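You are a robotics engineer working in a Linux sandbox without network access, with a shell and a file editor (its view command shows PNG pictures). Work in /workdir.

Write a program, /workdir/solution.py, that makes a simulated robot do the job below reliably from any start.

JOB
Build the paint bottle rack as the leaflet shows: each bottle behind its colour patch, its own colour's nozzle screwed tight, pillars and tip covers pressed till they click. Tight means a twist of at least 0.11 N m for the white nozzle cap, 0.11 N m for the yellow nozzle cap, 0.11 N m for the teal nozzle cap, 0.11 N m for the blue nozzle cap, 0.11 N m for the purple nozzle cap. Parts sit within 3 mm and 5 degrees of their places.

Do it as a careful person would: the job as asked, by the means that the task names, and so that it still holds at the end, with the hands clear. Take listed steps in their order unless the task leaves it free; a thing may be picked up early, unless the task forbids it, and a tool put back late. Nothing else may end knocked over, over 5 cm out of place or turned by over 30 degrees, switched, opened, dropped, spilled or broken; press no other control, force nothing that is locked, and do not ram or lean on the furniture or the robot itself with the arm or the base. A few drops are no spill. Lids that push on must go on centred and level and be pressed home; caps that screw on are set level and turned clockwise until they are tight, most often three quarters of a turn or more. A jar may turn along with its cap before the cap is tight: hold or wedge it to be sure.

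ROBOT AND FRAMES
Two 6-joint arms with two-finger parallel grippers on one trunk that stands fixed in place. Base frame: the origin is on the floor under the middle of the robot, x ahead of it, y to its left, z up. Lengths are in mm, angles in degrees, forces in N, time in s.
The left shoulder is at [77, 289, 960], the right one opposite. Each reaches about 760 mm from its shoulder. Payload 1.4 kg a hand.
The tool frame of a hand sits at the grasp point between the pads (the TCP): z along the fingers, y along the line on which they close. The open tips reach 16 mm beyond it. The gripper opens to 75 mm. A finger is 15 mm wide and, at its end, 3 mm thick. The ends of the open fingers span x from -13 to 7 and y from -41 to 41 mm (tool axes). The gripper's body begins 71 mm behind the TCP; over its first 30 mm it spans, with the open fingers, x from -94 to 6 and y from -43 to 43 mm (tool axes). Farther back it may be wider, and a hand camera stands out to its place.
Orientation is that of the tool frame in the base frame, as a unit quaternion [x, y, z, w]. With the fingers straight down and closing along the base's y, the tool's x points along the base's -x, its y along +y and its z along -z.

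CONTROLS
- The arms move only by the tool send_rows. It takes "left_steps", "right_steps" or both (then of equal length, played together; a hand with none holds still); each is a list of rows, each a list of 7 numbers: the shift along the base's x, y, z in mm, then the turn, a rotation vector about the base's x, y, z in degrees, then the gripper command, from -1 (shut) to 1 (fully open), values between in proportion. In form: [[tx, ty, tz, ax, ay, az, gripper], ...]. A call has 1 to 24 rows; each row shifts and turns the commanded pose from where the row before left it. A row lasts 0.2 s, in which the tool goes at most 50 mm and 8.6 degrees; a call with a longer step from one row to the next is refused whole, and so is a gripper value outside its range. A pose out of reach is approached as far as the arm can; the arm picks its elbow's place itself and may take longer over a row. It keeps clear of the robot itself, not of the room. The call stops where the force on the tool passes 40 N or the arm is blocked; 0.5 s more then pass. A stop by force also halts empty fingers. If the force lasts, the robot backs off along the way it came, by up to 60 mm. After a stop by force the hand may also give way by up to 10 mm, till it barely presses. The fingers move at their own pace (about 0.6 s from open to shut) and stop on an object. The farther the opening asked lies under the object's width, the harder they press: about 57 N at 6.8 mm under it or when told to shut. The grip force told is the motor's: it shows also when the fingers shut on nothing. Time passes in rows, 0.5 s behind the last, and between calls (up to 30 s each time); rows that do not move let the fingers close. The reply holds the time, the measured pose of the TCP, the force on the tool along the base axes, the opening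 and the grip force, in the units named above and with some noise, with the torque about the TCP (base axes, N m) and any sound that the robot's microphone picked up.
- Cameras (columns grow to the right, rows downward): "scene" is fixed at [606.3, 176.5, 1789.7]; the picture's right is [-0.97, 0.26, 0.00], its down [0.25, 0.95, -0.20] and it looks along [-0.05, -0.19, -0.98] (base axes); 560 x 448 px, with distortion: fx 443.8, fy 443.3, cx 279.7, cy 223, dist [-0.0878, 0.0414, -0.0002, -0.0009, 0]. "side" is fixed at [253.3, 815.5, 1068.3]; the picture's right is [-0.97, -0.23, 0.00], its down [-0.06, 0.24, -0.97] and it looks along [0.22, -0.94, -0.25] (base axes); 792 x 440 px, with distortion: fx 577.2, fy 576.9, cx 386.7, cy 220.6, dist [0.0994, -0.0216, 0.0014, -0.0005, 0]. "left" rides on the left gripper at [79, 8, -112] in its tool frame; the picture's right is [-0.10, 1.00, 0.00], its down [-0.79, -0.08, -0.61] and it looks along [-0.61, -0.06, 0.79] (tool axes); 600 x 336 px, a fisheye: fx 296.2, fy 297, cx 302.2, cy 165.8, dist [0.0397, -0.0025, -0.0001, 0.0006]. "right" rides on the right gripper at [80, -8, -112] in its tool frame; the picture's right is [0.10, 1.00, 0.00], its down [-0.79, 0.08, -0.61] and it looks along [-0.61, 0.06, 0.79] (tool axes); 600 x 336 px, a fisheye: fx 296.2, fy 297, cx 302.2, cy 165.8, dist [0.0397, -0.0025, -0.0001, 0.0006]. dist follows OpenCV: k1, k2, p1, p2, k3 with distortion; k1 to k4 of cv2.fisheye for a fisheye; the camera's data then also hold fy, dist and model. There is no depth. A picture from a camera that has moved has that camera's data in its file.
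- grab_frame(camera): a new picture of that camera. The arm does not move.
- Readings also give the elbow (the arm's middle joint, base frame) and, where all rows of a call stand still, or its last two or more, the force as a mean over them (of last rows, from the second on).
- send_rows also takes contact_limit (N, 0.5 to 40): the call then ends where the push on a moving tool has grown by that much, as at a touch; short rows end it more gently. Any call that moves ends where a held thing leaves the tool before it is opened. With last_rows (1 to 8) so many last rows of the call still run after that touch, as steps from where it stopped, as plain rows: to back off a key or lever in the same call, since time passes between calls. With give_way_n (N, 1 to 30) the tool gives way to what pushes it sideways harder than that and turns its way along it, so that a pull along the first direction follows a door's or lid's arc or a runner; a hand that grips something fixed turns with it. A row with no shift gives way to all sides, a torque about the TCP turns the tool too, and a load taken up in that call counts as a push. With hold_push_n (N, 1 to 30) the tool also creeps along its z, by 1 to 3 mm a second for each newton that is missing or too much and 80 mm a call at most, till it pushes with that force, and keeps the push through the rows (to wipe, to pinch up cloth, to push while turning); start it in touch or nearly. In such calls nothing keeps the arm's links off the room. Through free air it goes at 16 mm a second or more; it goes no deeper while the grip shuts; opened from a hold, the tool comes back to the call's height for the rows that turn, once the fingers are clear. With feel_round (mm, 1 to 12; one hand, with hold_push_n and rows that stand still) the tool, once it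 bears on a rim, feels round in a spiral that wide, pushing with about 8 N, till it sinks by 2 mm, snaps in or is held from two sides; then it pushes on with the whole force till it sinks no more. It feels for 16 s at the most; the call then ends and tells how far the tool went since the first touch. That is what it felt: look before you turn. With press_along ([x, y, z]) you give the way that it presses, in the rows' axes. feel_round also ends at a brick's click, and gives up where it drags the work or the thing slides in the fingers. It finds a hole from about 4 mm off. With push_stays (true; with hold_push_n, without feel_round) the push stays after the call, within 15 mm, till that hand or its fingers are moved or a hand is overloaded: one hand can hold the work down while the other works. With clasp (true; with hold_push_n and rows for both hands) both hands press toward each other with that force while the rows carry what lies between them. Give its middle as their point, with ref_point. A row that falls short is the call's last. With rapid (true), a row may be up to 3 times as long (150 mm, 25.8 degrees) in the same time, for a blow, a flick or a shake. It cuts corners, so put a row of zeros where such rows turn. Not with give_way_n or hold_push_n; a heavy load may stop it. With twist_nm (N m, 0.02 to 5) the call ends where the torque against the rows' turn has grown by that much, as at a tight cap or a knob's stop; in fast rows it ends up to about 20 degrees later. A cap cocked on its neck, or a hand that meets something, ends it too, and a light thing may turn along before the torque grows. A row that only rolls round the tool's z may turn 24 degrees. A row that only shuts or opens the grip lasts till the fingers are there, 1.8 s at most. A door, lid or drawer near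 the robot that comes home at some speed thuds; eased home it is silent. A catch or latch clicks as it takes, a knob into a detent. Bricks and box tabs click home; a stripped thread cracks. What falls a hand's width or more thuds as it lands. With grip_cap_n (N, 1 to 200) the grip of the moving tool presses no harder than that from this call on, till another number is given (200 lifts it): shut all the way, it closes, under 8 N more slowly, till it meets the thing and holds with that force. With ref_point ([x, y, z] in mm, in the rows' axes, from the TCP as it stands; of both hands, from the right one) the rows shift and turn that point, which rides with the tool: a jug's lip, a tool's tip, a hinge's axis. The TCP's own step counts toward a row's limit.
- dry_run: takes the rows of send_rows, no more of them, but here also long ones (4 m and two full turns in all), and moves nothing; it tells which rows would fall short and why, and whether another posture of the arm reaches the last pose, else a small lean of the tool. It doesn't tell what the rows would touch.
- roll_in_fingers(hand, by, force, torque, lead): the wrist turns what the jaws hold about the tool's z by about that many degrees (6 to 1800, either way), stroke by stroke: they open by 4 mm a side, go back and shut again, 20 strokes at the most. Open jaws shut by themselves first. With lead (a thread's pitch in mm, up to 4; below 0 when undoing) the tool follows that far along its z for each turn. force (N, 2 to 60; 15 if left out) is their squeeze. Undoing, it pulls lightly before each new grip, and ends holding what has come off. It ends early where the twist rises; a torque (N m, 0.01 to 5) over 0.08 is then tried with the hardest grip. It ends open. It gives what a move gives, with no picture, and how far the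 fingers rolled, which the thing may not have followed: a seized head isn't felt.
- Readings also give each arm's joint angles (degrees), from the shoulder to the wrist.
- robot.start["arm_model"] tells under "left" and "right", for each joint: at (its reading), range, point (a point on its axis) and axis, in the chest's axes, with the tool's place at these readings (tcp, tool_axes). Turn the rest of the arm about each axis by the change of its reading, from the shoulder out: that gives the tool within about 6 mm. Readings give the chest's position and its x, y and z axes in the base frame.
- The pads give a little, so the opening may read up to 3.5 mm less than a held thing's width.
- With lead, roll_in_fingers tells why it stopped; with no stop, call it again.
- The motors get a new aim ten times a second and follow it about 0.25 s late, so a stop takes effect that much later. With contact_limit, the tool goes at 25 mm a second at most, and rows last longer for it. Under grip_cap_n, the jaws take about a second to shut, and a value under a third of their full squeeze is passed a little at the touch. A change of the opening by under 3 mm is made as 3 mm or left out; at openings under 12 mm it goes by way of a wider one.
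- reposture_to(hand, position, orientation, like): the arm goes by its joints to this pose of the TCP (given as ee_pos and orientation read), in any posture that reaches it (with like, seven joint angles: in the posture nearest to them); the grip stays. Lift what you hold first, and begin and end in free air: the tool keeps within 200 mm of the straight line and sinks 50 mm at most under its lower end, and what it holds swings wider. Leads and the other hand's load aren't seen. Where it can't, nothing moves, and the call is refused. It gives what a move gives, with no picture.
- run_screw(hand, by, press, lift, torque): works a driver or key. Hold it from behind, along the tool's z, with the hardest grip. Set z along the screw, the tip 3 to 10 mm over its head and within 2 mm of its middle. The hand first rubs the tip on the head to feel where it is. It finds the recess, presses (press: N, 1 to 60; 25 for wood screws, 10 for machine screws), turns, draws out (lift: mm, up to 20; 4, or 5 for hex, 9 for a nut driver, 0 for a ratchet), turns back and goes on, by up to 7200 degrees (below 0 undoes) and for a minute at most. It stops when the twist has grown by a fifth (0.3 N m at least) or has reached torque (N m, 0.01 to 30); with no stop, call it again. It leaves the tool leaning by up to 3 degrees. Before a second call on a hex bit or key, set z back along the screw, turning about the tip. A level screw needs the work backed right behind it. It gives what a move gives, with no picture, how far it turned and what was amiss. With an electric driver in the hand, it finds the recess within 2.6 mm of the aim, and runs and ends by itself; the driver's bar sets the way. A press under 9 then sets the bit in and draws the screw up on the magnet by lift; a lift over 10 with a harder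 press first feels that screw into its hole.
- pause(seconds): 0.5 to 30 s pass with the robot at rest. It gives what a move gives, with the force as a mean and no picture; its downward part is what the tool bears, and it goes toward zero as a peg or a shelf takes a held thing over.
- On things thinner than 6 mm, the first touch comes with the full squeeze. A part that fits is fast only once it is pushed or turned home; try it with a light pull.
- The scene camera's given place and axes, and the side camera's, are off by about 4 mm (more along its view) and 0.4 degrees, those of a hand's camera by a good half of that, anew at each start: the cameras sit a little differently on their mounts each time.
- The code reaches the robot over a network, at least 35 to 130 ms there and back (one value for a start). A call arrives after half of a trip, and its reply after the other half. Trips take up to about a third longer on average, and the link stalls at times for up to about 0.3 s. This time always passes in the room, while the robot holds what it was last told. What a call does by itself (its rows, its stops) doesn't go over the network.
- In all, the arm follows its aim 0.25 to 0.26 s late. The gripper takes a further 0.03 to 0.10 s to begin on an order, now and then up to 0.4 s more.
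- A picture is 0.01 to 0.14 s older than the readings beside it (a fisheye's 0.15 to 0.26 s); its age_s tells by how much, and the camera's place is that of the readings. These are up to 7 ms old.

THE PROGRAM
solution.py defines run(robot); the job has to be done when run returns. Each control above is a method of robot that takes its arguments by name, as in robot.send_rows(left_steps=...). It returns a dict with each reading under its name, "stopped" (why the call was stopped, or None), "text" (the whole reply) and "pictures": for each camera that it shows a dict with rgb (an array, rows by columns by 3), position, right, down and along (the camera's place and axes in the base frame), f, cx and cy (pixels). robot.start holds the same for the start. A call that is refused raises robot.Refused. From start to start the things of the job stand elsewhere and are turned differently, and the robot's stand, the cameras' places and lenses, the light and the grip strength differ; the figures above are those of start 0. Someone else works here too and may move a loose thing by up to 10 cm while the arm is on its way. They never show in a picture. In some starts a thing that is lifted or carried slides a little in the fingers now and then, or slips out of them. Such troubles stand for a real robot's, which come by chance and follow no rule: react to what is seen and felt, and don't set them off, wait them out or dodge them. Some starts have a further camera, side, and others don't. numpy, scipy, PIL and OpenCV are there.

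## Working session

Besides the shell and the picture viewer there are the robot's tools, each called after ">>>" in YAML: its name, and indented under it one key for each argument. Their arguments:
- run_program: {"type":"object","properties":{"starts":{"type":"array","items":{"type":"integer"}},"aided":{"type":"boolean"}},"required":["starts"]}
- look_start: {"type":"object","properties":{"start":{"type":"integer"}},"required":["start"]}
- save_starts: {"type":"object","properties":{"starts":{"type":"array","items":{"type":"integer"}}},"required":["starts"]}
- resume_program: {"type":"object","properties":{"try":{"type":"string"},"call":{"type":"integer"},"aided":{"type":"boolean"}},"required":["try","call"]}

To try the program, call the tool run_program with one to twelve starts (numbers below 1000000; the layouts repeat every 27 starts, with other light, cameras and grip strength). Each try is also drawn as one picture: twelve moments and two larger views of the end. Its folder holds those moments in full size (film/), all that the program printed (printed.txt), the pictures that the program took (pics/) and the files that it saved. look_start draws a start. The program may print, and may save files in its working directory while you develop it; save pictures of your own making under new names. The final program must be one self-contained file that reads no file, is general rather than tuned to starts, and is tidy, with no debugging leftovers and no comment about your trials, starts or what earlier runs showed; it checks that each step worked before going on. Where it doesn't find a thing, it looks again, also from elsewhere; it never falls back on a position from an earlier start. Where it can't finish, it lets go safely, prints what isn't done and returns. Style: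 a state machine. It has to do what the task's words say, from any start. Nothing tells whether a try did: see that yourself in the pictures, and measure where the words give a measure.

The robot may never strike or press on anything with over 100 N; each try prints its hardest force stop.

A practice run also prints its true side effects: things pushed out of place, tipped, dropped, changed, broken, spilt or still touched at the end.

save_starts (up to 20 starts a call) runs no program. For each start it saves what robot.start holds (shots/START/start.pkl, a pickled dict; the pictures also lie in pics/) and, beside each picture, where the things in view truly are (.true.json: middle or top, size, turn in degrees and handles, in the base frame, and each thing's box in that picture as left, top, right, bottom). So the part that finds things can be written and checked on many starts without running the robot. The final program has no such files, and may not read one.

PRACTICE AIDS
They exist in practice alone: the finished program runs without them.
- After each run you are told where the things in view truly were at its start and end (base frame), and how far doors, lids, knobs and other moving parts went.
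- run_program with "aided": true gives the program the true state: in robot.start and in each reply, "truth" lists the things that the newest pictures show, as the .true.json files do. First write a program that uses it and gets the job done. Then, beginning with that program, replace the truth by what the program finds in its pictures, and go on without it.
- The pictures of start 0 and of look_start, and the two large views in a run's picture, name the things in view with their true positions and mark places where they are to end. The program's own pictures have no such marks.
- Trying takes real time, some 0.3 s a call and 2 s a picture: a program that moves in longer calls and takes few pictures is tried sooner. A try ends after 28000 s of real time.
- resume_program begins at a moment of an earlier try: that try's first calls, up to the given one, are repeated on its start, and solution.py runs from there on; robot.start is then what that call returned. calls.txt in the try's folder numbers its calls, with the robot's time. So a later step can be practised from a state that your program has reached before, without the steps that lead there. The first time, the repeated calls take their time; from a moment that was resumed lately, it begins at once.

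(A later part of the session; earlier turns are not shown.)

```bash
cd /workdir; cat dev/src/e_parts.py dev/src/f_sight.py
```

```text
COLOURS = ("white", "yellow", "teal", "blue", "purple")
PAINT = {"white": (200, 200, 200), "yellow": (195, 165, 30), "teal": (25, 145, 155), "blue": (45, 90, 175),
         "purple": (95, 65, 160), "dark": (55, 55, 62)}
TINTS = COLOURS + ("dark", "wood", "pale", "bare", "hollow")
ANY, SKIP = np.zeros(3), np.full(3, np.nan)
LIGHTER = unit([1, 1, 1])
X, Y = np.eye(3)[:2]

BASE_TOP = 742.6
SLOTS = dict(zip(COLOURS, (120.0, 60.0, 0.0, -60.0, -120.0)))
STUDS = [np.array([x, y, 0.0]) for x in (18, -18) for y in (161, -161)]
PATCH_X = -42.4
PILLAR_BODY = 42.0
DECK_THICK = 8.0


def leaving(colour):
    """The step in colour on leaving a part of this colour for a light background."""
    step = np.array([200, 195, 185]) - PAINT[colour]
    return ANY if colour == "white" else unit(step - 0.8 * step.mean())


class Shape:
    """The edges and colours that a thing shows and the room that it takes, in its own frame.

    A ridge is a row of: point, direction, the normals of the faces on both sides, the way across,
    rounding, and the colour steps expected where it is an outline and where both faces show.
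    A flank is a row of: point on an upright axis, radius, slope and the expected colour step.
    A spot is a row of: point on the surface, its normal and the number of its tint.
    """

    def __init__(self, solids):
        self.solids = solids
        self.ridges, self.flanks, self.spots = np.zeros((0, 22)), np.zeros((0, 8)), np.zeros((0, 7))

    def add_spots(self, tint, xs, ys, zs, normal=UP, copies=1):
        """A grid of spots, and copies of it turned evenly about the upright axis."""
        points = np.array(list(itertools.product(xs, ys, zs)), float)
        for R in about(2, np.arange(copies) * 360 / copies):
            rest = np.tile(np.r_[R @ unit(normal), TINTS.index(tint)], (len(points), 1))
            self.spots = np.vstack([self.spots, np.hstack([points @ R.T, rest])])
        return self

    def add_ridges(self, points, along, face, other, across, rounding=0.0, outline=SKIP, crease=SKIP):
        columns = [np.broadcast_to(c, points.shape) for c in (points, along, face, other, across, outline, crease)]
        self.ridges = np.vstack([self.ridges, np.hstack(columns + [np.full((len(points), 1), rounding)])])

    def add_line(self, a, b, spacing, *faces, **steps):
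        a, b = np.array(a, float), np.array(b, float)
        count = max(2, int(np.linalg.norm(b - a) / spacing))
        self.add_ridges(a + np.outer((np.arange(count) + 0.5) / count, b - a), unit(b - a), *faces, **steps)

    def add_rectangle(self, centre, half, spacing, wall=1, face=UP, trim=1.0, **steps):
        """A level outline: of a block (wall 1), of a hole (wall -1) or of a print (wall 0)."""
        for out, along in ((X, Y), (-X, Y), (Y, X), (-Y, X)):
            middle, end = centre + out * np.r_[half, 0], along * (np.r_[half, 0] - trim)
            self.add_line(middle - end, middle + end, spacing, face, wall * out if wall else face, (wall or 1) * out, **steps)
        return self

    def add_circle(self, centre, radius, face, other, **steps):
        """Faces are given as (outward, upward) normals."""
        frames = about(2, np.arange(0, 360, 360 / int(10 + 2 * radius)))
        face, other = (frames @ unit([f[0], 0, f[1]]) for f in (face, other))
        self.add_ridges(centre + radius * frames[:, :, 0], frames[:, :, 1], face, other, other - face, **steps)

    def add_turned(self, profile, step, centre=np.zeros(3), standing=False):
        """A body of revolution from (radius, height) points, bottom first."""
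        points = np.array([(0, profile[0][1])] + list(profile) + [(0, profile[-1][1])], float)
        runs = np.diff(points, axis=0)
        normals = unit(runs[:, ::-1] * [1, -1])
        for i, (radius, z) in enumerate(points[1:-1]):
            if runs[i, 0] * runs[i + 1, 1] - runs[i, 1] * runs[i + 1, 0] > 0 and not (standing and i == 0 and step is SKIP):
                self.add_circle(centre + z * UP, radius, normals[i], normals[i + 1], outline=step)
        for start, run in zip(points, runs):
            count = int(round(run[1] / 2))
            for t in (np.arange(count) + 0.5) / max(count, 1):
                radius, z = start + t * run
                self.flanks = np.vstack([self.flanks, np.r_[centre + z * UP, radius, -run[0] / run[1], step]])
        return self

    def add_hollow(self, radius):
        """The dark opening in the underside of a round part."""
        self.add_circle(np.zeros(3), radius, (0, -1), (0, -1), crease=LIGHTER)
        self.ridges[-int(10 + 2 * radius):, 12:15] = unit(self.ridges[-int(10 + 2 * radius):, :3])
        return self.add_spots("hollow", [0.5 * radius], [0], [0], -UP, 8)

    def at(self, pose):
        """The same shape, without its flanks, as part of another frame."""
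        shape = Shape([solid.at(pose) for solid in self.solids])
        ways = self.ridges[:, 3:15].reshape(-1, 4, 3) @ pose.R.T
        shape.ridges = np.hstack([pose(self.ridges[:, :3]), ways.reshape(-1, 12), self.ridges[:, 15:]])
        shape.spots = np.hstack([pose(self.spots[:, :3]), self.spots[:, 3:6] @ pose.R.T, self.spots[:, 6:]])
        return shape

    def edges(self, eye):
        """Points, directions, outward ways and colour steps of the edges that show from the eye."""
        point, along, face, other, across, outline, crease, rounding = np.split(self.ridges, range(3, 22, 3), 1)
        sight = unit(eye - point)
        front, other_front = (face * sight).sum(1) > 0.02, (other * sight).sum(1) > 0.02
        normal = unit(np.cross(along, sight))
        is_outline = (front != other_front)[:, None]
        normal *= np.sign((normal * np.where(is_outline, face + other, across)).sum(1, keepdims=True))
        step = np.where(is_outline, outline, crease)
        rows = [np.hstack([point + rounding * normal, along, normal, step])[(front | other_front) & ~np.isnan(step[:, 0])]]
        centre, radius, slope, step = np.split(self.flanks, (3, 4, 5), 1)
        sight = eye - centre
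        cosine = (radius - slope * sight[:, 2:]) / (np.hypot(sight[:, :1], sight[:, 1:2]) + 1e-6)
        level = unit(sight * [1, 1, 0])
        for side in (-1, 1):
            out = cosine * level + side * np.sqrt(np.maximum(1 - cosine ** 2, 0)) * np.cross(UP, level)
            rows.append(np.hstack([centre + radius * out, unit(UP - slope * out), out, step])[abs(cosine[:, 0]) < 0.98])
        rows = np.vstack(rows)
        for solid in self.solids:
            rows = rows[~solid.hides(rows[:, :3], eye, -0.3)]
        return np.split(rows, (3, 6, 9), 1)


def base_shape(colour=None, g=(-55.3, 40.0, 177.65, 2.1, -42.85, 8.4, 26.07, 3.88, 9.93, 11.7, 2.48, 60.08, 0.15, -0.2)):
    front, back, end, rounding = g[:4]
    shape = Shape([box(front, back, -end, end, TABLE - BASE_TOP, 0)] + [cylinder(3.6, 0, 10, *s[:2]) for s in STUDS])
    shape.solids[0].half -= 0.6
    shape.add_rectangle([(front + back) / 2, 0, -rounding], [(back - front) / 2 - rounding, end - rounding], 5,
                        rounding=rounding, outline=ANY)
    for colour in COLOURS[1:]:
        shape.add_rectangle([g[4], SLOTS[colour] * g[11] / 60 + g[12], g[13]], g[5:7], 3.5, wall=0, crease=leaving(colour))
        shape.add_spots(colour, g[4] + np.array([-5, 5]), SLOTS[colour] + np.linspace(-22, 22, 4), [0])
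    for stud in STUDS:
        shape.add_turned([(g[7], 0), (g[7], g[8]), (g[10], g[9])], ANY, stud)
    return shape


def deck_shape(colour=None, g=(28.85, 174.1, 21.35, 4.6, 18, 161)):
    bars = [box(-29, 29, y + 21.3, y + 38.7, 0, DECK_THICK) for y in (-120, -60, 0, 60)]
    rails = [box(x - 3.85, x + 3.85, -174, 174, 0, DECK_THICK) for x in (-25.15, 25.15)]
    shape = Shape(bars + rails + [box(-29, 29, y - 16.35, y + 16.35, 0, DECK_THICK) for y in (-157.65, 157.65)])
    top = DECK_THICK * UP
    shape.add_rectangle(top, g[:2], 6, outline=unit([-0.5, 0, 1]), crease=-LIGHTER)
    for y in SLOTS.values():
        shape.add_rectangle(top + y * Y, [g[2], g[2]], 6, wall=-1, trim=2, crease=-LIGHTER)
    for stud in STUDS:
        shape.add_circle(top + np.sign(stud) * [g[4], g[5], 0], g[3], (0, 1), (-1, 0), crease=-LIGHTER)
    shape.add_spots("wood", [-25, 25], range(-120, 121, 30), [DECK_THICK])
    return shape.add_spots("wood", [-10, 10], [26, 34, 86, 94, 147, 158, 169], [DECK_THICK], copies=2)


def pillar_shape(colour=None, g=(8.85, PILLAR_BODY, 3.92, 51.85, 2.05, 53.8)):
    shape = Shape([cylinder(g[0], 0, g[1]), cylinder(g[2], g[1], g[5] - 1.5)])
    shape.add_spots("dark", [7.5], [0], np.linspace(2, 40, 5), X, 10).add_spots("dark", [2], [0], [45, 48, 51], X, 5)
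    return shape.add_turned([(g[0], 0), (g[0], g[1]), (g[2], g[1]), (g[2], g[3]), (g[4], g[5])], LIGHTER)


def cap_shape(colour, g=(15.3, 16.1, 14, 17.9, 5.7, 3.27, 30.3, 2.8, 39.7, 1.2, 42.5, 13.4)):
    shape = Shape([cylinder(g[0], 0, g[1] + 0.5), cylinder(3, g[1], g[8] + 1)])
    shape.add_spots(colour, [14], [0], [2, 8, 15], X, 14).add_spots(colour, [10], [0], [17], UP, 8)
    shape.add_spots(colour, [1.5], [0], [23, 29, 34, 39], X, 5).add_hollow(g[11])
    return shape.add_turned([(g[0], 0), (g[0], g[1]), (g[2], g[3]), (g[4], g[3]), (g[5], g[6]), (g[7], g[8]), (g[9], g[10])],
                            leaving(colour))


def cover_shape(colour, g=(6.7, 17.3, 4.6, 19.2, 5.0)):
    shape = Shape([cylinder(g[0], 0, g[1] + 0.5)])
    shape.add_spots(colour, [5.6], [0], np.linspace(1.3, 17, 4), X, 10).add_spots(colour, [3], [0], [18.2], UP, 8).add_hollow(g[4])
    return shape.add_turned([(g[0], 0), (g[0], g[1]), (g[2], g[3])], leaving(colour))


def bottle_shape(colour, g=(19.5, 4.9, 78.3, 86, 11.65, 95.8, 108.8, 2.5, 3.6)):
    half, rounding, band, shoulder = g[:4]
    shape = Shape([box(-half + 1.2, half - 1.2, -half + 1.2, half - 1.2, 0, shoulder + 3), cylinder(g[4], shoulder, g[6])])
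    for a, b in ((X, Y), (Y, -X), (-X, -Y), (-Y, X)):
        corner = (half - rounding) * (a + b)
        shape.add_line(corner + 3 * UP, corner + shoulder * UP, 4, a, b, b - a, rounding=rounding, outline=ANY)
        if colour != "white":
            for z, way in ((band, UP), (g[7], -UP)):
                middle, end = half * a + z * UP, (half - rounding - 1) * b
                shape.add_line(middle - end, middle + end, 3, a, a, way, crease=leaving(colour))
    shape.add_rectangle(g[8] * UP, [half - g[8]] * 2, 3, face=-UP, trim=4, rounding=g[8], outline=ANY)
    shape.add_spots("pale" if colour == "white" else colour, [19], [-14, 0, 14], [7, 20, 74], X, 4).add_spots("pale", [18], [-13, 0, 13], [87], [1, 0, 1], 4)
    return shape.add_turned([(g[4], g[5]), (g[4], g[6])], ANY)


def leaflet_shape(colour=None, g=(206.6, 35.2, 3.9, 56.4, -146.3, 12.1, 45.6)):
    """The sheet on its stand, known by its outline and by the dark picture of the rack from above."""
    half, lean, foot = g[:3]
    face = Shape([box(0, 262, -half, half, -6, 0)])
    face.add_rectangle([131, 0, 0], [131, half], 20, wall=0, crease=ANY)
    face.add_rectangle([g[3], g[4], 0], g[5:7], 4, wall=0, crease=LIGHTER)
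    face.add_spots("bare", [48, 64], np.linspace(-186, -104, 9), [0]).add_spots("pale", [37, 75], np.linspace(-186, -104, 5), [0])
    face.add_spots("pale", [48, 56, 64], [-201, -196], [0]).add_spots("pale", [12], np.linspace(-200, 200, 9), [0])
    face.add_spots("bare", [12, 24, 36], [-213, 213], [0]).add_spots("pale", [24, 36], [-201, 201], [0])
    shape = face.at(Pose([0, 0, foot], about(1, lean - 90)))
    shape.solids += [box(8, 40, -half, half, 0, 14), box(40, 125, -half, half, 0, 60)]
    return shape


def fingers_shape():
    """The outline of the open fingers as the hand's camera sees it."""
    shape = Shape([])
    for side in (Y, -Y):
        outer = np.array([[4.5, 41.55, 14], [6.5, 42.4, -2], [6.5, 47.3, -21]]) * (X + side + UP)
        for a, b in zip(outer, outer[1:]):
            shape.add_line(a, b, 1.5, X, X, side, crease=LIGHTER)
        shape.add_line([-4, 0, 15] + 37.1 * side, [-27, 0, -8] + 38 * side, 2, -side, -side, -X, crease=LIGHTER)
        shape.add_line([5.2, 0, 16] + 38.2 * side, [5.2, 0, 16] + 39.2 * side, 0.2, X, X, UP, crease=LIGHTER)
    return shape
HUES = {  # direction and half-width in degrees, and least strength, of a colour's difference from the table's
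    "yellow": (277, 14, 0.3), "teal": (170, 18, 0.25), "blue": (121, 14, 0.3), "purple": (77, 19, 0.2), "wood": (316, 24, 0.085)}
NOISE = np.random.default_rng(0).normal(size=(1500, 6))


def ramp(value, low, high):
    return np.clip((value - low) / (high - low), 0, 1)


class View:
    """A picture, the frame from which it was taken, and the part of it that the arms leave free."""

    def __init__(self, picture, number, frame, arms, hulls):
        self.rgb = picture["rgb"].astype(np.float32)
        self.focal = np.array([picture["f"], picture["fy"]])
        self.centre = np.array([picture["cx"], picture["cy"]])
        self.distortion, self.is_fisheye = picture["dist"], picture["model"] == "fisheye"
        self.number, self.frame, self.arms = number, frame, arms
        free = np.pad(np.ones(np.array(self.rgb.shape[:2]) - 2, np.uint8), 1)
        for corners in hulls:
            self.blank(free, corners)
        self.room = cv2.distanceTransform(free, cv2.DIST_L2, 3)
        self.glare = cv2.erode((self.rgb.min(2) > 243).astype(np.uint8), np.ones((3, 3)))
        self.gradient = np.dstack(np.gradient(cv2.GaussianBlur(np.log(self.rgb[..., 2] + 30), (0, 0), 1.0)))
        self.mask_out([])
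        self.tints = self.find_tints()

    @property
    def pose(self):
        return self.frame.pose

    def pixels(self, local):
        """Where points in the camera's frame show."""
        across = np.hypot(local[..., :1], local[..., 1:2]) + 1e-9
        angle = np.arctan2(across, local[..., 2:])
        if self.is_fisheye:
            bent = angle * np.polyval([*self.distortion[::-1], 1], np.minimum(angle, 1.5) ** 2)
        else:
            flat = np.tan(np.minimum(angle, 0.9))
            bent = flat * np.polyval([*self.distortion[1::-1], 1], flat ** 2)
        return local[..., :2] / across * bent * self.focal + self.centre

    def project(self, points):
        return self.pixels(self.pose.inv()(points))

    def blank(self, mask, local):
        cv2.fillConvexPoly(mask, cv2.convexHull(self.pixels(local).round().astype(np.int32)), 0)

    def mask_out(self, solids):
        """Leave what these solids cover out of the tally of tints."""
        mask, back = (self.room > 2.5).astype(np.uint8), self.pose.inv()
        for solid in solids + self.arms:
            corners = back(solid.corners())
            if corners[:, 2].min() > 10:
                self.blank(mask, corners)
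        self.open = cv2.erode(mask, np.ones((3, 3)))

    def sample(self, image, pixels):
        return cv2.remap(image, pixels.astype(np.float32), None, cv2.INTER_LINEAR)

    def find_tints(self):
        """For each pixel and tint, how well they agree; colours are taken relative to the table's."""
        logs = np.log(cv2.GaussianBlur(self.rgb, (0, 0), 0.7) + 6)
        at = self.project(np.mgrid[280:620:10, -300:300:10, TABLE:TABLE + 1].reshape(3, -1).T)[None]
        samples = self.sample(logs, at)[0, self.sample(self.open, at)[0] > 0]
        if len(samples) < 50:
            samples = logs[self.open > 0][::20]
        light = samples[samples[:, 1] >= np.percentile(samples[:, 1], 30)]
        warmth = light[:, 0] - light[:, 2]
        ground = np.median(light[warmth >= np.percentile(warmth, 40)], 0)
        red, green, blue = cv2.split(logs - ground)
        strength, hue = cv2.cartToPolar(red - green, blue - green, angleInDegrees=True)
        tints = {name: ramp(abs(hue - way), width + 5, width - 3) * ramp(strength, 0.7 * least, 1.3 * least)
                 for name, (way, width, least) in HUES.items()}
        coolness = blue - red - 0.12 * green
        tints["dark"] = ramp(coolness, 0.1, 0.25) * ramp(coolness + 0.4 * green, 0.35, 0.2) * ramp(abs(hue - 118), 45, 30)
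        coded = np.clip(128 + 300 * coolness * self.open, 0, 255).astype(np.uint8)
        light = ramp(green - 1.5 * coolness, -0.95, -0.7) * ramp(strength, 0.36, 0.26)
        cooler = coolness - (cv2.medianBlur(coded, 61) - 128.0) / 300
        shaded = np.log(cv2.medianBlur(self.rgb[..., 1].astype(np.uint8), 61) + 6.0) - logs[..., 1]
        shading = np.maximum(ramp(abs(shaded), 0.06, 0.2), ramp(cv2.blur(np.linalg.norm(self.gradient, axis=2), (5, 5)), 0.008, 0.025))
        tints["white"] = np.maximum(light * np.maximum(ramp(cooler, 0.02, 0.08), 0.6 * shading), 0.2 * self.glare)
        tints["hollow"] = ramp(shaded, 0.5, 0.9)
        tints["pale"] = ramp(coolness, 0.04, 0.12) * light
        tints["bare"] = 1 - tints["pale"]
        return (255 * np.stack([tints[name] for name in TINTS])).astype(np.uint8)

    def agreement(self, spots, poses):
        """For an array of poses of a shape: how many of its spots show their tint, and how many show at all."""
        local = self.pose.inv() @ poses
        facing = (unit(local.inv().p[:, None] - spots[:, :3]) * spots[:, 3:6]).sum(-1) > 0.15
        facing |= ~spots[:, 3:6].any(1)
        at = np.clip(self.pixels(local(spots[:, :3])).round(), 0, np.array(self.room.shape[::-1]) - 1).astype(int)
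        shown = facing * self.open[at[..., 1], at[..., 0]].astype(np.float32)
        return (shown * self.tints[spots[:, 6].astype(int), at[..., 1], at[..., 0]]).sum(1) / 255, shown.sum(1)

    def crispness(self, shape, poses):
        """For nearby poses of one orientation: how many points of the shape's edges lie on edges, and how many show at all."""
        local = self.pose.inv() @ poses
        middle = local[len(local.p) // 2]
        points, along = (a[::2] for a in shape.edges(middle.inv().p)[:2])
        tangent = unit(self.pixels(middle(points + along)) - self.pixels(middle(points)))
        at = self.pixels(local(points))
        gradient, shown = self.sample(self.gradient, at), self.sample(self.open, at)
        across = np.maximum(abs((gradient * tangent * [1, -1]).sum(-1)) - abs((gradient * tangent[:, ::-1]).sum(-1)), 0)
        return (shown * across / (across + 0.015)).sum(1), shown.sum(1, dtype=float)

    def unhidden(self, points, solids, margin=1.0):
        free = np.ones(len(points), bool)
        if len(points):
            middle = points.mean(0)
            size, sight = np.linalg.norm(points - middle, axis=1).max(), self.pose.p - middle
            for solid in solids + self.arms:
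                offset = solid.pose.p - middle
                aside = offset - sight * np.clip(offset @ sight / (sight @ sight), 0, 1)
                if aside @ aside < (size + solid.size + margin) ** 2:
                    free &= ~solid.hides(points, self.pose.p, margin)
        return free


def hand_hulls(opening):
    """Corners of convex pieces that fill what a hand's camera sees of the hand, in tool axes."""
    hulls = [[[x, y, z] for x in (-94, 9) for y in np.linspace(-46, 46, 7) for z in (-62, -88)]]
    for side, pair in itertools.product((-1, 1), zip(FINGER, np.vstack([FINGER[1:], [-88, -92, 26]]))):
        hulls.append([[x, side * (opening / 2 + y), z] for z, back, thick in pair for x in (back, FINGER_EDGE) for y in (0, thick)])
    return hulls


def likeness(views, spots, poses, doubt=3.0):
    """The share of a shape's spots that show their tint in the pictures, for an array of poses."""
    agreeing, shown = np.sum([view.agreement(spots, poses) for view in views], 0)
    return (agreeing + 0.2 * doubt) / (shown + doubt)


def crispness(views, shape, poses):
    crisp, shown = np.sum([view.crispness(shape, poses) for view in views], 0)
    return crisp / (shown + 10)


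def hunt(score, mean, root, count, rounds=4):
    """Search by sampling for the best score under a unit normal prior."""
    for i in range(rounds):
        trials = np.vstack([mean, mean + np.roll(NOISE[:count], i, 1) @ root.T])
        best = trials[np.argsort(0.5 * (trials ** 2).sum(1) - score(trials))[:24]]
        mean, root = best[:12].mean(0), np.linalg.cholesky(1.5 * np.cov(best.T) + 1e-8 * np.eye(6))
    return best[0]


class Edges:
    """The edges that a shape should show in a picture, and the steps in colour that lie across them."""

    def __init__(self, view, shape, pose, solids, reach, is_own=False):
        local = view.pose.inv() @ pose
        points, along, out, steps = shape.edges(local.inv().p)
        room = view.room + 5 if is_own else view.room
        at = view.pixels(local(points))
        keep = (view.sample(room, at[None])[0] > 3) & (view.sample(view.glare, at[None])[0] == 0) if len(at) else np.zeros(0, bool)
        keep[keep] = view.unhidden(pose(points[keep]), solids)
        points, along, out, steps, self.at = (a[keep] for a in (points, along, out, steps, at))
        moves = np.stack([view.pixels(local(points + 0.1 * e)) - self.at for e in np.eye(3)], 1) / 0.1
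        tangent = unit(np.einsum("nk,nkc->nc", along, moves))
        self.normal = tangent[:, ::-1] * [-1, 1]
        self.normal *= np.sign(np.einsum("nk,nkc,nc->n", out, moves, self.normal))[:, None]
        gradient = np.einsum("nkc,nc->nk", moves, self.normal)
        self.slope = np.hstack([gradient, np.radians(np.cross(points, gradient))])
        offsets = np.arange(-reach - 1.5, reach + 1.6, 0.5)
        self.strength = np.zeros((0, len(offsets) - 4))
        if len(points):
            grid = self.at[:, None] + offsets[:, None] * self.normal[:, None]
            profile = sum(view.sample(view.rgb, grid + t * tangent[:, None]) for t in (-1, 0, 1)) / 3
            rise = profile[:, 4:] + profile[:, 3:-1] - profile[:, 1:-3] - profile[:, :-4]
            strength = np.where(steps.any(1)[:, None], np.einsum("nkc,nc->nk", rise, steps), np.linalg.norm(rise, axis=2))
            self.strength = np.maximum(strength, 0) * (view.sample(room, grid[:, 2:-2]) > 2)


class Match:
    """Lays a shape on its colours and edges in some pictures, near where it is expected.

    The covariance is that of steps of the shape's frame from there; the solids may hide it.
    """

    def __init__(self, views, shape, pose, covariance, solids, is_own=False):
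        values, vectors = np.linalg.eigh(covariance)
        root = vectors * np.sqrt(np.maximum(values, 0))

        def edges_at(point, reach):
            self.pose = pose @ stepped(root @ point)
            self.edges = [Edges(view, shape, self.pose, solids, reach, is_own) for view in views]
            return np.vstack([e.slope for e in self.edges]), np.vstack([e.strength for e in self.edges])

        point = np.zeros(6)
        slope, strength = edges_at(point, 8)
        self.expected, self.count, self.support, self.surprise = len(slope), 0, 0.0, 0.0
        if self.expected < 8:
            return
        self.blur = np.sqrt(((slope @ root) ** 2).sum(1).mean())
        if self.blur > 2.5 and len(shape.spots):
            point = hunt(lambda trials: 30 * likeness(views, shape.spots, pose @ stepped(trials @ root.T)),
                         point, 1.3 * np.eye(6), 1500 if self.blur > 10 else 150)
            slope, strength = edges_at(point, 8)
        if self.blur > 0.7 and len(slope):
            evidence, start, A = strength / (strength.max(1, keepdims=True) + 25), point, slope @ root

            def score(trials):
                index = np.clip(2 * (trials - start) @ A.T + 17.5, 0, 34).astype(int)
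                return 25 * evidence[np.arange(len(slope)), index].mean(1)

            point = hunt(score, point, np.linalg.cholesky(np.linalg.inv(np.eye(6) + A.T @ A / (9 * len(A)))), 400)
        for reach in (2.5, 1.5, 1.5):
            slope, strength = edges_at(point, reach)
            point = self.settle(point, root, slope, strength, reach)
        self.step, self.surprise = root @ point, point @ point
        self.pose = pose @ stepped(self.step)

    def settle(self, point, root, slope, strength, reach):
        """Least squares on the nearest clear edges; blur and glare may make the whole outline swell or shrink a little."""
        before, peak, after = strength[:, :-2], strength[:, 1:-1], strength[:, 2:]
        offsets = np.arange(-reach, reach + 0.1, 0.5)
        valid = (peak >= before) & (peak >= after) & (peak > 16)
        index = np.arange(len(peak)), (valid * np.sqrt(peak) * np.exp(-0.5 * (offsets / reach) ** 2)).argmax(1)
        self.shift = offsets[index[1]] + 0.25 * (before - after)[index] / ((before + after - 2 * peak)[index] - 1e-6)
        self.found = valid[index]
        slope = np.c_[slope, np.full(len(slope), 0.3)][self.found]
        shift = self.shift[self.found] + slope[:, :6] @ root @ point
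        A, x = np.c_[slope[:, :6] @ root, slope[:, 6]], np.r_[point, 0]
        for scale in np.geomspace(reach / 1.5, reach / 3.5, 5):
            weight = 8 / np.sqrt(len(A) + 4) / (1 + ((shift - A @ x) / scale) ** 2)
            x = np.linalg.solve(A.T @ (weight[:, None] * A) + np.eye(7), A.T @ (weight * shift))
        information, pull = slope.T @ (weight[:, None] * slope), slope.T @ (weight * shift)
        share = information[:6, 6] / (information[6, 6] + 1)
        self.information, self.pull = information[:6, :6] - np.outer(share, information[6, :6]), pull[:6] - share * pull[6]
        self.swell = 0.3 * x[6]
        self.expected, self.count = len(peak), int((abs(shift - A @ x) < 0.8).sum())
        self.support = self.count / max(self.expected, 1)
        return x[:6]
```

```bash
cd /workdir; cat dev/src/g_kinds.py dev/src/gg_table.py
```

```text
TIP = np.array([1.25, 0.0, 11.0])


class Kind:
    """A sort of part: its shape and size, the turn after which it looks the same (0 if round), and how it may rest."""

    def __init__(self, name, shape, radius, length, period, swivel, tilts=(0,), level=TABLE):
        self.name, self.shape, self.radius, self.length = name, shape, radius, length
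        self.period, self.tilts, self.level = period, tilts, level
        self.sliding = np.array([1, 1, 0.02, 0.02, 0.02, swivel])

    def resting(self, x, y, yaw, tilt):
        """The pose of such a part on the table, standing (tilt 0), lying (90) or on its head (180)."""
        x, y, yaw = np.broadcast_arrays(x, y, yaw)
        R = about(2, yaw) @ about(1, tilt)
        height = self.radius if tilt == 90 else self.length / 2
        return Pose(np.stack([x, y, np.full(x.shape, self.level + height)], -1) - R[..., 2] * self.length / 2, R)


BASE = Kind("base", base_shape, 48.0, 0.0, 360, 0.4, level=BASE_TOP)
LEAFLET = Kind("leaflet", leaflet_shape, 60.0, 0.0, 360, 0.4)
DECK = Kind("deck", deck_shape, 8.7, DECK_THICK, 180, 0.4, level=TABLE + 14)
PILLAR = Kind("pillar", pillar_shape, 8.85, 53.8, 0, 2.5, (0, 90))
BOTTLE = Kind("bottle", bottle_shape, 19.5, 108.8, 90, 2.5, (0, 90))
CAP = Kind("cap", cap_shape, 15.3, 42.5, 0, 2.5, (0, 90))
COVER = Kind("cover", cover_shape, 6.7, 19.2, 0, 3.0, (0, 90, 180))


class Thing(Frame):
    """One part. It rests in the room, or rides on a hand or on the part that it is fitted to."""

    def __init__(self, belief, kind, colour):
        super().__init__(belief, Pose())
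        self.kind, self.colour, self.shape = kind, colour, kind.shape(colour)
        self.known = False
        self.missed_since = 0

    def __str__(self):
        return f"{self.colour} {self.kind.name}" if self.colour in COLOURS else self.kind.name

    @property
    def centre(self):
        return self.pose(UP * self.kind.length / 2)

    def leeway(self):
        """The covariance of the steps by which the part may have moved unnoticed, to be scaled as needed."""
        if isinstance(self.parent, ArmModel):
            return scatter(self.pose, [1, 0.1, 1, 0.3, 3, 0.3], self.parent.pose @ Pose(TIP))
        if self.parent is None:
            return scatter(self.pose, self.kind.sliding, Pose(self.centre))
        return scatter(self.pose, [0.5, 0.5, 0.5, *self.kind.sliding[5] * np.array([0.25, 0.25, 0.5])], Pose(self.pose.p))

    def loosen(self, scale):
        self.belief.covariance[self.slot, self.slot] += scale ** 2 * self.leeway()

    def put(self, pose, scale, parent=None):
        """Believe the part to be about at this pose."""
        self.parent, self.known, self.missed_since = parent, True, None
        self.local = pose if parent is None else parent.pose.inv() @ pose
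        self.restart(scale ** 2 * self.leeway())

    def solids(self):
        pose = self.pose
        return [solid.at(pose) for solid in self.shape.solids]

    def balls(self):
        """Points that stand for the part in checks of clearance, in its own frame."""
        points = np.vstack([solid.corners() for solid in self.shape.solids])
        return np.c_[points, np.zeros(len(points))]
TRUNK = box(-200, 140, -420, 420, 0, 900)
DECK_REST = [box(-25, 25, -170, 170, -14, 0)] + [box(-42, 42, y - 12, y + 12, -14, 0) for y in (-93, 93)]
SEARCH_AREA = np.mgrid[200:860:4, -500:500:4].astype(float)


def best_views(views, point):
    """Up to six of the pictures that show a place from near by."""
    def worth(view):
        at = view.project(point + 12 * NOISE[:20, :3] * [1, 1, 0.3])
        return view.sample(view.open, at[None]).mean() * view.focal[0] / np.linalg.norm(view.pose.p - point)

    return sorted(views, key=worth)[-6:]


class Table:
    """Everything known about the things on the table, and the recent pictures of them."""

    def __init__(self, belief):
        self.belief = belief
        self.base, self.leaflet, self.deck = Thing(belief, BASE, "pale"), Thing(belief, LEAFLET, "pale"), Thing(belief, DECK, "wood")
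        self.things = [self.base, self.leaflet, self.deck]
        for kind, colours in ((BOTTLE, COLOURS[::-1]), (PILLAR, ["dark"] * 4), (CAP, COLOURS[::-1]), (COVER, COLOURS[::-1])):
            self.things += [Thing(belief, kind, colour) for colour in colours]
        self.deck_rest, self.ground = [], []
        self.views, self.view_count = [], 0
        self.viewpoints = itertools.cycle([Frame(belief, Pose()) for _ in range(18)])

    def of(self, kind, colour=None):
        return [thing for thing in self.things if thing.kind is kind and colour in (None, thing.colour)]

    def solids(self, *without):
        return self.deck_rest + [solid for thing in self.things if thing.known and thing not in without for solid in thing.solids()]

    def obstacles(self, *without):
        """What an arm has to keep clear of, with room for the tall things that have not been found yet."""
        solids = self.solids(*without) + [TRUNK]
        if not self.ground:
            solids.append(box(140, 900, -600, 600, 0, TABLE + 112))
        if self.base.known and not self.leaflet.known:
            solids.append(box(0, 25, -320, 320, 0, 275).at(self.base.pose @ Pose([62, 0, TABLE - BASE_TOP], about(1, 33))))
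        return solids

    def free_spots(self, thing):
        """Clear places on the table among those where parts have stood, the roomiest first."""
        hull = cv2.convexHull(np.float32(self.ground))
        grid = np.mgrid[200:700:15, -420:420:15].reshape(2, -1).T.astype(float)
        grid = grid[[cv2.pointPolygonTest(hull, tuple(point), True) > 20 for point in grid]]
        points = np.c_[grid, np.full(len(grid), TABLE + 10)]
        room = gaps(points[:, None], np.zeros(1), self.solids(thing), 60.0)
        distance = np.min([np.linalg.norm(grid - shoulder(hand)[:2], axis=1) for hand in SIDE], 0)
        score = np.where(room > 28 + thing.kind.radius / 2, room - 0.1 * abs(distance - 400) - 0.04 * abs(grid[:, 1]), -np.inf)
        while score.max() > -np.inf:
            spot = grid[score.argmax()]
            score[np.linalg.norm(grid - spot, axis=1) < 70] = -np.inf
            yield spot

    def add_view(self, picture, camera, arms, hulls=()):
        frame = next(self.viewpoints)
        frame.take_after(camera)
        self.view_count += 1
        self.views = [view for view in self.views if view.frame is not frame] + [View(picture, self.view_count, frame, arms, hulls)]
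        return self.views[-1]

    def lose(self, thing):
        """Forget where a part is; only the latest picture and later ones count in the search for it."""
        thing.take_after(thing)
        thing.known, thing.missed_since = False, thing.missed_since or self.view_count

    def measure(self, thing, view, solids):
        """Take in what a picture shows of a known part; tells whether it is there, or None if the picture cannot tell."""
        for leeway, least in ((0, 0.58), (3, 0.64)):
            for attempt in range(3):
                covariance = self.belief.between(thing, view.frame) + leeway ** 2 * thing.leeway()
                match = Match([view], thing.shape, thing.pose, covariance, solids)
                if match.expected < 12:
                    return None
                if match.support < least or match.count < 10 or match.surprise > 20:
                    break
                thing.loosen(leeway)
                leeway, settled = 0, match.blur < 6 or attempt == 2 or np.linalg.norm(match.step[3:]) < 0.7
                self.belief.update(thing, view.frame, match.information, match.pull, settled)
                if settled:
                    return True
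        view.mask_out(solids)
        agreeing, shown = view.agreement(thing.shape.spots, thing.pose[None])
        return False if match.support < 0.5 and agreeing[0] < 0.3 * (shown[0] - 8) else None

    def observe(self, view):
        """Measure all known parts in a picture, the large ones first; tells which of them it shows."""
        solids = {thing: thing.solids() for thing in self.things if thing.known}
        shown = []
        for thing in solids:
            if thing is not self.leaflet:
                thing.loosen(0.15 if thing.parent is None else 0.05)
                is_there = self.measure(thing, view, self.deck_rest + [s for other in solids if other is not thing for s in solids[other]])
                if is_there:
                    shown.append(thing)
                    thing.missed_since = None
                elif is_there is not None and thing.parent is None:
                    thing.missed_since = thing.missed_since or view.number
                    self.search(thing, 0.62)
        return shown

    def find_base(self, view):
        """Find the base with an arm whose errors are not known yet."""
        base = self.base
        poses, = next(self.guesses(base, [view]))
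        pose = poses[likeness([view], base.shape.spots, poses, 8).argmax()]
        match = Match([view], base.shape, pose, scatter(pose, [6, 6, 20, 3, 3, 2], pose), [])
        if match.support > 0.6 and match.count > 60:
            base.put(pose, 25)
            self.belief.update(base, view.frame, match.information, match.pull, False)

    def peaks(self, thing, views):
        """Places on the table over which the pictures show a part's colour, as a blob of its size."""
        kind, score = thing.kind, -1.0
        tint = int(thing.shape.spots[0, 6])
        for height in {min(kind.radius, kind.length / 2), kind.length / 2}:
            points = np.stack([*SEARCH_AREA, np.full(SEARCH_AREA[0].shape, TABLE + height)], -1)
            tinted, shown = 0.0, 0.6
            for view in views:
                at = view.project(points)
                tinted, shown = tinted + view.sample(view.tints[tint] * view.open, at) / 255, shown + view.sample(view.open, at)
            size = 0.2 * kind.radius + 0.4
            (xx, xy), (_, yy) = map(np.gradient, np.gradient(cv2.GaussianBlur(tinted / shown, (0, 0), size)))
            score = np.maximum(score, size ** 2 * (-xx - yy - 0.8 * np.hypot(xx - yy, 2 * xy)))
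        for _ in range(8):
            spot = SEARCH_AREA.reshape(2, -1)[:, score.argmax()]
            if score.max() < 0.02:
                break
            score[np.hypot(*(SEARCH_AREA - spot[:, None, None])) < 8 + kind.radius] = 0
            yield spot

    def guesses(self, thing, views):
        """For each likely place of a part, some arrays of poses in which it may rest there."""
        kind = thing.kind
        if kind is LEAFLET:
            behind = kind.resting(*lattice(range(55, 115, 5), range(-140, 141, 4), range(-6, 7, 2)), 0)
            yield [self.base.pose.shifted(-BASE_TOP * UP) @ behind]
        elif kind in (BASE, DECK):
            yield [kind.resting(*lattice(range(200, 760, 6), range(-220, 221, 12), range(-10, 11, 5)), 0)]
        else:
            offsets = np.linspace(-1, 1, 13) * min(18, 4 + kind.length / 4)
            for x, y in self.peaks(thing, views):
                yield [kind.resting(*lattice(x + offsets, y + offsets), yaw, tilt)
                       for tilt in kind.tilts for yaw in range(0, 360 if tilt == 90 else max(kind.period, 1), 15)]

    def rate(self, thing, pose, spread, views, solids):
        """Match a part closely near a resting pose; tells how well it fits, and where."""
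        covariance = scatter(pose, spread * thing.kind.sliding, Pose(pose(UP * thing.kind.length / 2)))
        match = Match(views, thing.shape, pose, covariance, solids)
        alike = likeness(views, thing.shape.spots, match.pose[None])[0]
        if thing is not self.deck and gaps(match.pose(thing.shape.solids[0].pose.p)[None, None], np.zeros(1), solids)[0] < 0.7 * min(thing.kind.radius, 8):
            return 0.0, pose
        return match.count / (match.expected + 12) + 0.3 * (alike - 0.65) - 0.1 * (pose.R[2, 2] < -0.5), match.pose

    def either_way(self, thing, pose, views, solids):
        """Rate a round part as it is and turned end for end."""
        middle = pose(thing.shape.solids[0].pose.p)
        ways = [pose, pose.turned(turn(180 * pose.R[:, 1]), middle)]
        ways = [way for way in ways if round(angle_between(way.R[:, 2], UP) / 90) * 90 in thing.kind.tilts]
        return [self.rate(thing, way, 1.5, views, solids) for way in ways]

    def candidates(self, thing, arrays, recent, solids):
        """The likeliest poses at one place: how well each fits, the pose, and the pictures used."""
        shape, is_large = thing.shape, len(arrays) == 1
        views = recent if is_large else best_views(recent, arrays[0].p.mean(0))[-4:]
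        likeliest = []
        for poses in arrays:
            score = likeness(views, shape.spots, poses, 3.0 * len(views)) + (0 if is_large else 1.5 * crispness(views, shape, poses))
            likeliest.append((score.max(), poses[score.argmax()]))
        likeliest.sort(key=lambda entry: -entry[0])
        for score, pose in likeliest[:3]:
            if score > 0.85 * likeliest[0][0]:
                views = best_views(recent, pose.p)
                yield *self.rate(thing, pose, 5 if is_large else 2.5, views, solids), views

    def search(self, thing, least=0.5):
        """Look for a part in the pictures taken since it was missed; tells whether it was found."""
        solids = self.solids(thing)
        recent = [view for view in self.views if view.number >= thing.missed_since]
        for view in recent:
            view.mask_out(solids)
        found = [(0.0, None, [])]
        for arrays in self.guesses(thing, recent):
            found = sorted(found + list(self.candidates(thing, arrays, recent, solids)), key=lambda entry: -entry[0])
            if found[0][0] > 0.78:
                break
        self.found = found
        score, pose, views = found[0]
        if views and thing.kind in (PILLAR, COVER):
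            score, pose = max(self.either_way(thing, pose, views, solids), key=lambda entry: entry[0])
        if score > least:
            thing.put(pose, 2)
            for view in views:
                self.measure(thing, view, solids)
            if thing is self.deck and not self.deck_rest:
                self.deck_rest = [solid.at(thing.pose) for solid in DECK_REST]
        return score > least

    def search_all(self):
        """Look for all parts that are not known, taking the clearest finds first."""
        for _, group in itertools.groupby(self.things, lambda thing: thing.kind):
            group = list(group)
            for least in (0.68, 0.5) if len(group) > 1 else (0.45,):
                for thing in group:
                    if not thing.known:
                        self.search(thing, least)
```

```bash
cd /workdir; cat dev/src/h_plans.py
```

```text
PITCH_STEP = 7.5
HOVER = 45.0
LEG_COST = 7.0


class Holds:
    """The ways to hold a kind of part, as poses of the tool in the part's frame.

    A way has a pitch (the hand's lean when the part stands), the height of the fingertips on the part, and
    the depth by which they reach past its axis. Fitting asks for a pitch in a certain range. A lying part
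    that is hard to reach can also be taken askew, but only to be laid down elsewhere.
    """

    def __init__(self, kind, pitches, heights, depths, fitting, slack, rise, squeeze, weight, sides=(0,)):
        self.kind, self.slack, self.rise, self.squeeze, self.weight = kind, slack, rise, squeeze, weight
        self.spins = np.arange(0, 360, kind.period or 15)
        pitch, height, depth, side = lattice(np.arange(pitches[0], pitches[1] + 1, PITCH_STEP), heights, depths, sides)
        self.per_pitch, self.straight = len(heights) * len(depths) * len(sides), len(pitch)
        R = hand_rotation(0, pitch)
        points = np.stack([depth * np.sign(pitch + 0.1), side, height], -1)
        self.cost = 0.1 * abs(height - heights[0]) + 0.3 * abs(depth - depths[0])
        low, best, high = fitting
        self.fitting_cost = np.where((low <= pitch) & (pitch <= high), ((pitch - best) / 12) ** 2, np.inf)
        self.openings = np.full(len(pitch), 2 * kind.radius + slack)
        if kind in (CAP, COVER):
            skew, lean = lattice([s for s in range(-165, 180, 15) if s], (30, 45, 52, 57))
            endwise = abs(abs(skew) - 90) < 40
            R = np.vstack([R, about(0, skew) @ hand_rotation(0, 90 + lean)])
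            points = np.vstack([points, np.outer(np.where(endwise, kind.length / 2, heights[0]), UP)])
            self.cost = np.r_[self.cost, 5 + 3 * abs(np.sin(np.radians(2 * skew)))]
            self.fitting_cost = np.r_[self.fitting_cost, np.full(len(skew), np.inf)]
            self.openings = np.r_[self.openings, np.where(endwise, kind.length + 4, 2.4 * kind.radius) + slack]
        self.tools = Pose(points - R @ TIP, R)


HOLDS = {holds.kind: holds for holds in (
    Holds(PILLAR, (-135, 142), (23, 29), (3.5, 0), (22, 42, 60), 18, 30, 200, 0.1),
    Holds(DECK, (0, 60), (9.5,), (0,), (7, 35, 60), 20, 35, 200, 0.5, (-30, 30)),
    Holds(BOTTLE, (-135, 142), (68, 73), (0, -6), (15, 45, 70), 14, 68, 30, 1.0),
    Holds(CAP, (-135, 142), (8.5,), (3.5, 0), (37, 55, 75), 16, 30, 200, 0.05),
    Holds(COVER, (-135, 142), (10,), (1.5, -0.5, -2), (30, 48, 75), 18, 30, 200, 0.0))}


def clearance(hand, q, tools, opening, solids, load=None, finger_worth=3):
    """Room round the hand, its load and the forearm for an array of tool poses.

    Close to a part that has just been seen, the room round the fingers counts several times over.
    """
    solids = [s for s in solids if s.distance(tools.p).min() < 330]
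    fingers, body = finger_balls(opening), body_balls(hand)
    if load is not None:
        fingers = np.vstack([fingers, load])
    groups = [(*link_balls(hand, q), 1), (tools(body[:, :3]), body[:, 3] + 4, 1), (tools(fingers[:, :3]), fingers[:, 3], finger_worth)]
    room = np.min([worth * ((points[..., 2] - radii).min(-1) - TABLE) for points, radii, worth in groups], 0)
    for points, radii, worth in groups:
        free = room > 0
        room[free] = np.minimum(room[free], worth * gaps(points[free], radii, solids, 30.0 / worth))
    return room


def paced(hand, a, b):
    """Joint readings from a to b, one to a row, with a gentle start and end."""
    tools = forward(hand, np.linspace(a, b, 6))
    shifts, turns = np.diff(tools.p, axis=0), turn_of(tools.R[1:] @ tools.inv().R[:-1])
    count = int(5 * max(np.linalg.norm(shifts, axis=1).max() / 42, np.linalg.norm(turns, axis=1).max() / 7.8) + 2)
    speeds = np.minimum(np.minimum(np.arange(count) + 1, count - np.arange(count)) * 0.45, 1)
    return a + np.outer(speeds.cumsum() / speeds.sum(), b - a)


def route(arm, goal, opening, solids, load=None):
    """Joint readings along a short and free way to a pose of the tool."""
    def stations(pose):
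        inward = unit((shoulder(arm.hand) - pose.p) * [1, 1, 0])
        shifts = [up * UP + back * inward for up, back in ((40, 0), (80, 10), (130, 40), (180, 100), (20, 70), (90, 110))]
        return [[]] + [[q] for q in (arm.model.joints(pose.shifted(shift)) for shift in shifts) if freedom(q) > 1]

    def slack(path):
        path = np.vstack([arm.q, path])
        path = np.vstack([np.linspace(a, b, 3)[:2] for a, b in zip(path, path[1:])] + [path[-1]])
        tools = arm.model.tools(path)
        room = clearance(arm.hand, path, tools, opening, solids, load, 1)
        ends = [0.7 * room[i] - 1 + 0.2 * np.linalg.norm(tools.p - tools.p[i], axis=1) for i in (0, -1)]
        return (room - np.minimum(24, np.minimum(*ends))).min()

    end = arm.model.joints(goal)
    if joint_margin(end) < 1:
        raise Trouble("out of reach")
    high = arm.model.joints(Pose(shoulder(arm.hand) + [300, -60 * SIDE[arm.hand], 40], hand_rotation(0, 30)))
    ways = [[arm.q] + a + via + b + [end] for a, via, b in itertools.product(stations(arm.pose), ([], [high]), stations(goal))]
    paths = sorted((np.vstack([paced(arm.hand, a, b) for a, b in zip(way, way[1:])]) for way in ways), key=len)
    best, best_slack = None, -8.0
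    for path in paths:
        found = slack(path)
        if found > best_slack:
            best, best_slack = path, found
        if found >= 0:
            break
    if best is None:
        raise Trouble("no free way")
    return best


def viewpoint(arm, target, azimuth, lean, distance, solids):
    """A free pose of the tool, as near to the one asked as can be, from which the camera sees the target beside the fingers."""
    changes = np.array(lattice((0, -12, 12, -24, 24), (0, -8, 8, 16, 24, 36), (0, -35, 35, 70, 120)), float).T
    azimuth, lean, distance = ([azimuth, lean, distance] + changes).T
    R = hand_rotation(azimuth, lean)
    tools = Pose(target - hand_rotation(azimuth, lean + 24)[..., 2] * distance[:, None] - R @ arm.model.mount.p, R)
    q = arm.model.joints(tools)
    free = (freedom(q) > 6) & (clearance(arm.hand, q, tools, 75, solids, None, 1) >= 25)
    if not free.any():
        raise Trouble("no place to look from")
    return tools[np.where(free, ((changes / [12, 8, 35]) ** 2).sum(1), np.inf).argmin()]


def pose_costs(arm, tools, opening, solids, rise, least_freedom=3.0):
    """Cost of each of an array of tool poses that are reached from above; infinite where one is not possible."""
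    q = arm.model.joints(tools)
    free = np.minimum(freedom(q), freedom(arm.model.joints(tools.shifted(rise * UP))))
    costs, room = np.full(len(q), np.inf), np.full(len(q), 30.0)
    usable = (free > least_freedom) & (tools(np.array([[86, 0, -121], [-83, 0, -97]]))[..., 2].min(1) > TABLE + 16)
    for height in (0, rise / 2, rise):
        if usable.any():
            found = clearance(arm.hand, q[usable], tools[usable].shifted(height * UP), opening, solids)
            room[usable] = np.minimum(room[usable], found)
            usable &= room > 4
    costs[usable] = (12 / room[usable]) ** 2 + 10 / free[usable] + ((q[usable, 4] - 90) / 45) ** 2 + (q[usable, 5] / 120) ** 2
    return costs


def fitting_costs(arm, holds, tools, solids):
    """Fitting wants spare reach, and a wrist that is not bent sideways much."""
    costs = pose_costs(arm, tools, 2 * holds.kind.radius + holds.slack / 2, solids, holds.rise, 7.0)
    return costs + ((arm.model.joints(tools)[:, 4] - 90) / 25) ** 2


class Options:
    """For each way to hold a part that rests in a pose: the best pose of one arm's tool, and its cost."""

    def __init__(self, arm, holds, pose, solids, fitting):
        is_lying = abs(pose.R[2, 2]) < 0.7
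        spins = np.degrees(np.arctan2(pose.R[2, 1], pose.R[2, 0])) + np.array([0.0, 180.0]) if is_lying else holds.spins
        tools = (pose @ spin(spins))[:, None] @ holds.tools
        extra = holds.fitting_cost if fitting else holds.cost
        wanted = np.isfinite(extra) & (is_lying | (np.arange(len(extra)) < holds.straight)) & (tools.R[..., 2, 2] < -0.2)
        costs = np.full(wanted.shape, np.inf)
        if fitting:
            costs[wanted] = fitting_costs(arm, holds, tools[wanted], solids)
        else:
            for opening in np.unique(holds.openings[wanted.any(0)]):
                chosen = wanted & (holds.openings == opening)
                costs[chosen] = pose_costs(arm, tools[chosen], opening, solids, HOVER)
        self.costs = costs.min(0) + extra
        self.tools = tools[costs.argmin(0), np.arange(len(extra))]

    def allow_tipping(self, holds):
        """Let the part be set down one step of pitch off level, from where it tips into place."""
        tipping = copy.deepcopy(self)
        for shift in (-holds.per_pitch, holds.per_pitch):
            own = np.arange(holds.straight)
            other = np.clip(own + shift, 0, holds.straight - 1)
            better = self.costs[other] + 2.5 < tipping.costs[own]
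            own, other = own[better], other[better]
            tipping.costs[own], tipping.tools.p[own], tipping.tools.R[own] = self.costs[other] + 2.5, self.tools.p[other], self.tools.R[other]
        return tipping


class Leg:
    """One carry: the arm, how it takes the part, its tool's pose where it lets go, and the part's pose there."""

    def __init__(self, arm, hold, take, give, stop, cost):
        self.arm, self.hold, self.take, self.give, self.cost = arm, hold, take, give, cost
        self.goal, self.is_last = stop.pose, stop.is_last


class Stop:
    """A pose in which a part rests on its way, with each arm's options there and the best leg onward."""

    def __init__(self, arms, holds, pose, solids, is_last=False):
        self.pose, self.is_last = pose, is_last
        self.take = {arm: Options(arm, holds, pose, solids, is_last) for arm in arms}
        tips = not holds.kind.period and not is_last
        self.give = {arm: options.allow_tipping(holds) if tips else options for arm, options in self.take.items()}
        self.leg, self.cost = None, 0.0 if is_last else np.inf

    def consider(self, other):
        for arm, options in self.take.items():
            costs = options.costs + other.give[arm].costs + other.cost + LEG_COST
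            hold = costs.argmin()
            if costs[hold] < self.cost:
                self.cost = costs[hold]
                self.leg = Leg(arm, hold, options.tools[hold], other.give[arm].tools[hold], other, self.cost)


def plan_leg(arms, thing, goal, solids, spots, shunned):
    """The next leg of the cheapest way from where a part rests to the goal, by up to two stops on the table.

    Grasps like the shunned ones, which have failed, cost more.
    """
    kind, holds = thing.kind, HOLDS[thing.kind]
    start = Stop(arms, holds, thing.pose, solids)
    if not any(np.isfinite(options.costs).any() for options in start.take.values()):
        return None
    for options, failed in itertools.product(start.take.values(), shunned):
        options.costs += 6 * (np.degrees(Rotation.from_matrix(options.tools.R @ failed.R.T).magnitude()) < 12)
    end, stops = Stop(arms, holds, goal, solids, True), []
    start.consider(end)
    for count, spot in enumerate(itertools.islice(spots, 8)):
        if start.cost < 2 * LEG_COST + 5 + 5 * count:
            break
        poses = [kind.resting(*spot, yaw, 0) for yaw in range(0, max(kind.period, 1), 15)]
        if thing.pose.R[2, 2] < 0.7:
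            poses += [kind.resting(*spot, yaw, 90) for yaw in range(0, 360, 30)]
        new = [Stop(arms, holds, pose, solids) for pose in poses]
        stops += new
        for stop, other in itertools.chain(zip(new, itertools.repeat(end)), itertools.product(stops, stops), itertools.product([start], stops)):
            stop.consider(other)
    return start.leg


def resting_place(arm, thing, spots, wish, solids):
    """The pose of the tool, most like the one wished, in which a held part comes to rest on one of the spots."""
    kind, middle = thing.kind, UP * thing.kind.length / 2
    azimuth, lean = lattice(heading(wish.R[:, 1]) - 90 + np.arange(-90, 91, 10), np.arange(-60, 76, 1.5))
    R = hand_rotation(azimuth, lean)
    parts = Pose(np.zeros((len(R), 3)), R) @ thing.local
    tilt = np.degrees(np.arccos(np.clip(parts.R[:, 2, 2], -1, 1)))
    off_level = abs(tilt[:, None] - kind.tilts).min(1)
    level = off_level < (4 if kind.period else 11)
    R, parts, off_level = R[level], parts[level], off_level[level]
    lowest = parts(thing.balls()[:, :3])[..., 2].min(1)
    for spot in itertools.islice(spots, 8 * level.any()):
        tools = Pose(np.c_[spot - parts(middle[None])[:, 0, :2], kind.level - lowest], R)
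        costs = pose_costs(arm, tools, arm.opening + HOLDS[kind].slack / 2, solids, 30)
        costs += (off_level / 5) ** 2 + (np.degrees(Rotation.from_matrix(R @ wish.R.T).magnitude()) / 6) ** 1.5
        if np.isfinite(costs).any():
            return tools[costs.argmin()]
    raise Trouble(f"no place to set the {thing} down")


def stroke_plan(arms, cap, solids):
    """The arm, the lean and the azimuths of the longest free clockwise stroke round a cap."""
    best, azimuths = (0, None, None, None), np.arange(110.0, -111, -5)
    for arm, lean in itertools.product(arms, (52, 45, 58, 38, 65)):
        tools = stroke_tools(cap, azimuths, lean)
        q = arm.model.joints(tools)
        free = (freedom(q) > 5) & (abs(q[:, 4] - 90) < 60) & (clearance(arm.hand, q, tools, 42, solids) > 12)
        runs = np.split(azimuths, np.nonzero(~free)[0])
        longest = max([runs[0]] + [run[1:] for run in runs[1:]], key=len)
        spare = max(len(longest) - 21, 0)
        longest = longest[spare // 2:][:21]
        worth = len(longest) + 0.1 * spare - 0.15 * abs(lean - 52)
        if worth > best[0]:
            best = worth, arm, lean, longest
    if best[0] < 4:
        raise Trouble(f"no room to turn the {cap}")
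    return best[1:]


def stroke_tools(cap, azimuths, lean):
    R = hand_rotation(azimuths, lean)
    return Pose(cap.pose(9 * UP) + 5.5 * about(2, azimuths)[..., 0] - R @ TIP, R)
```

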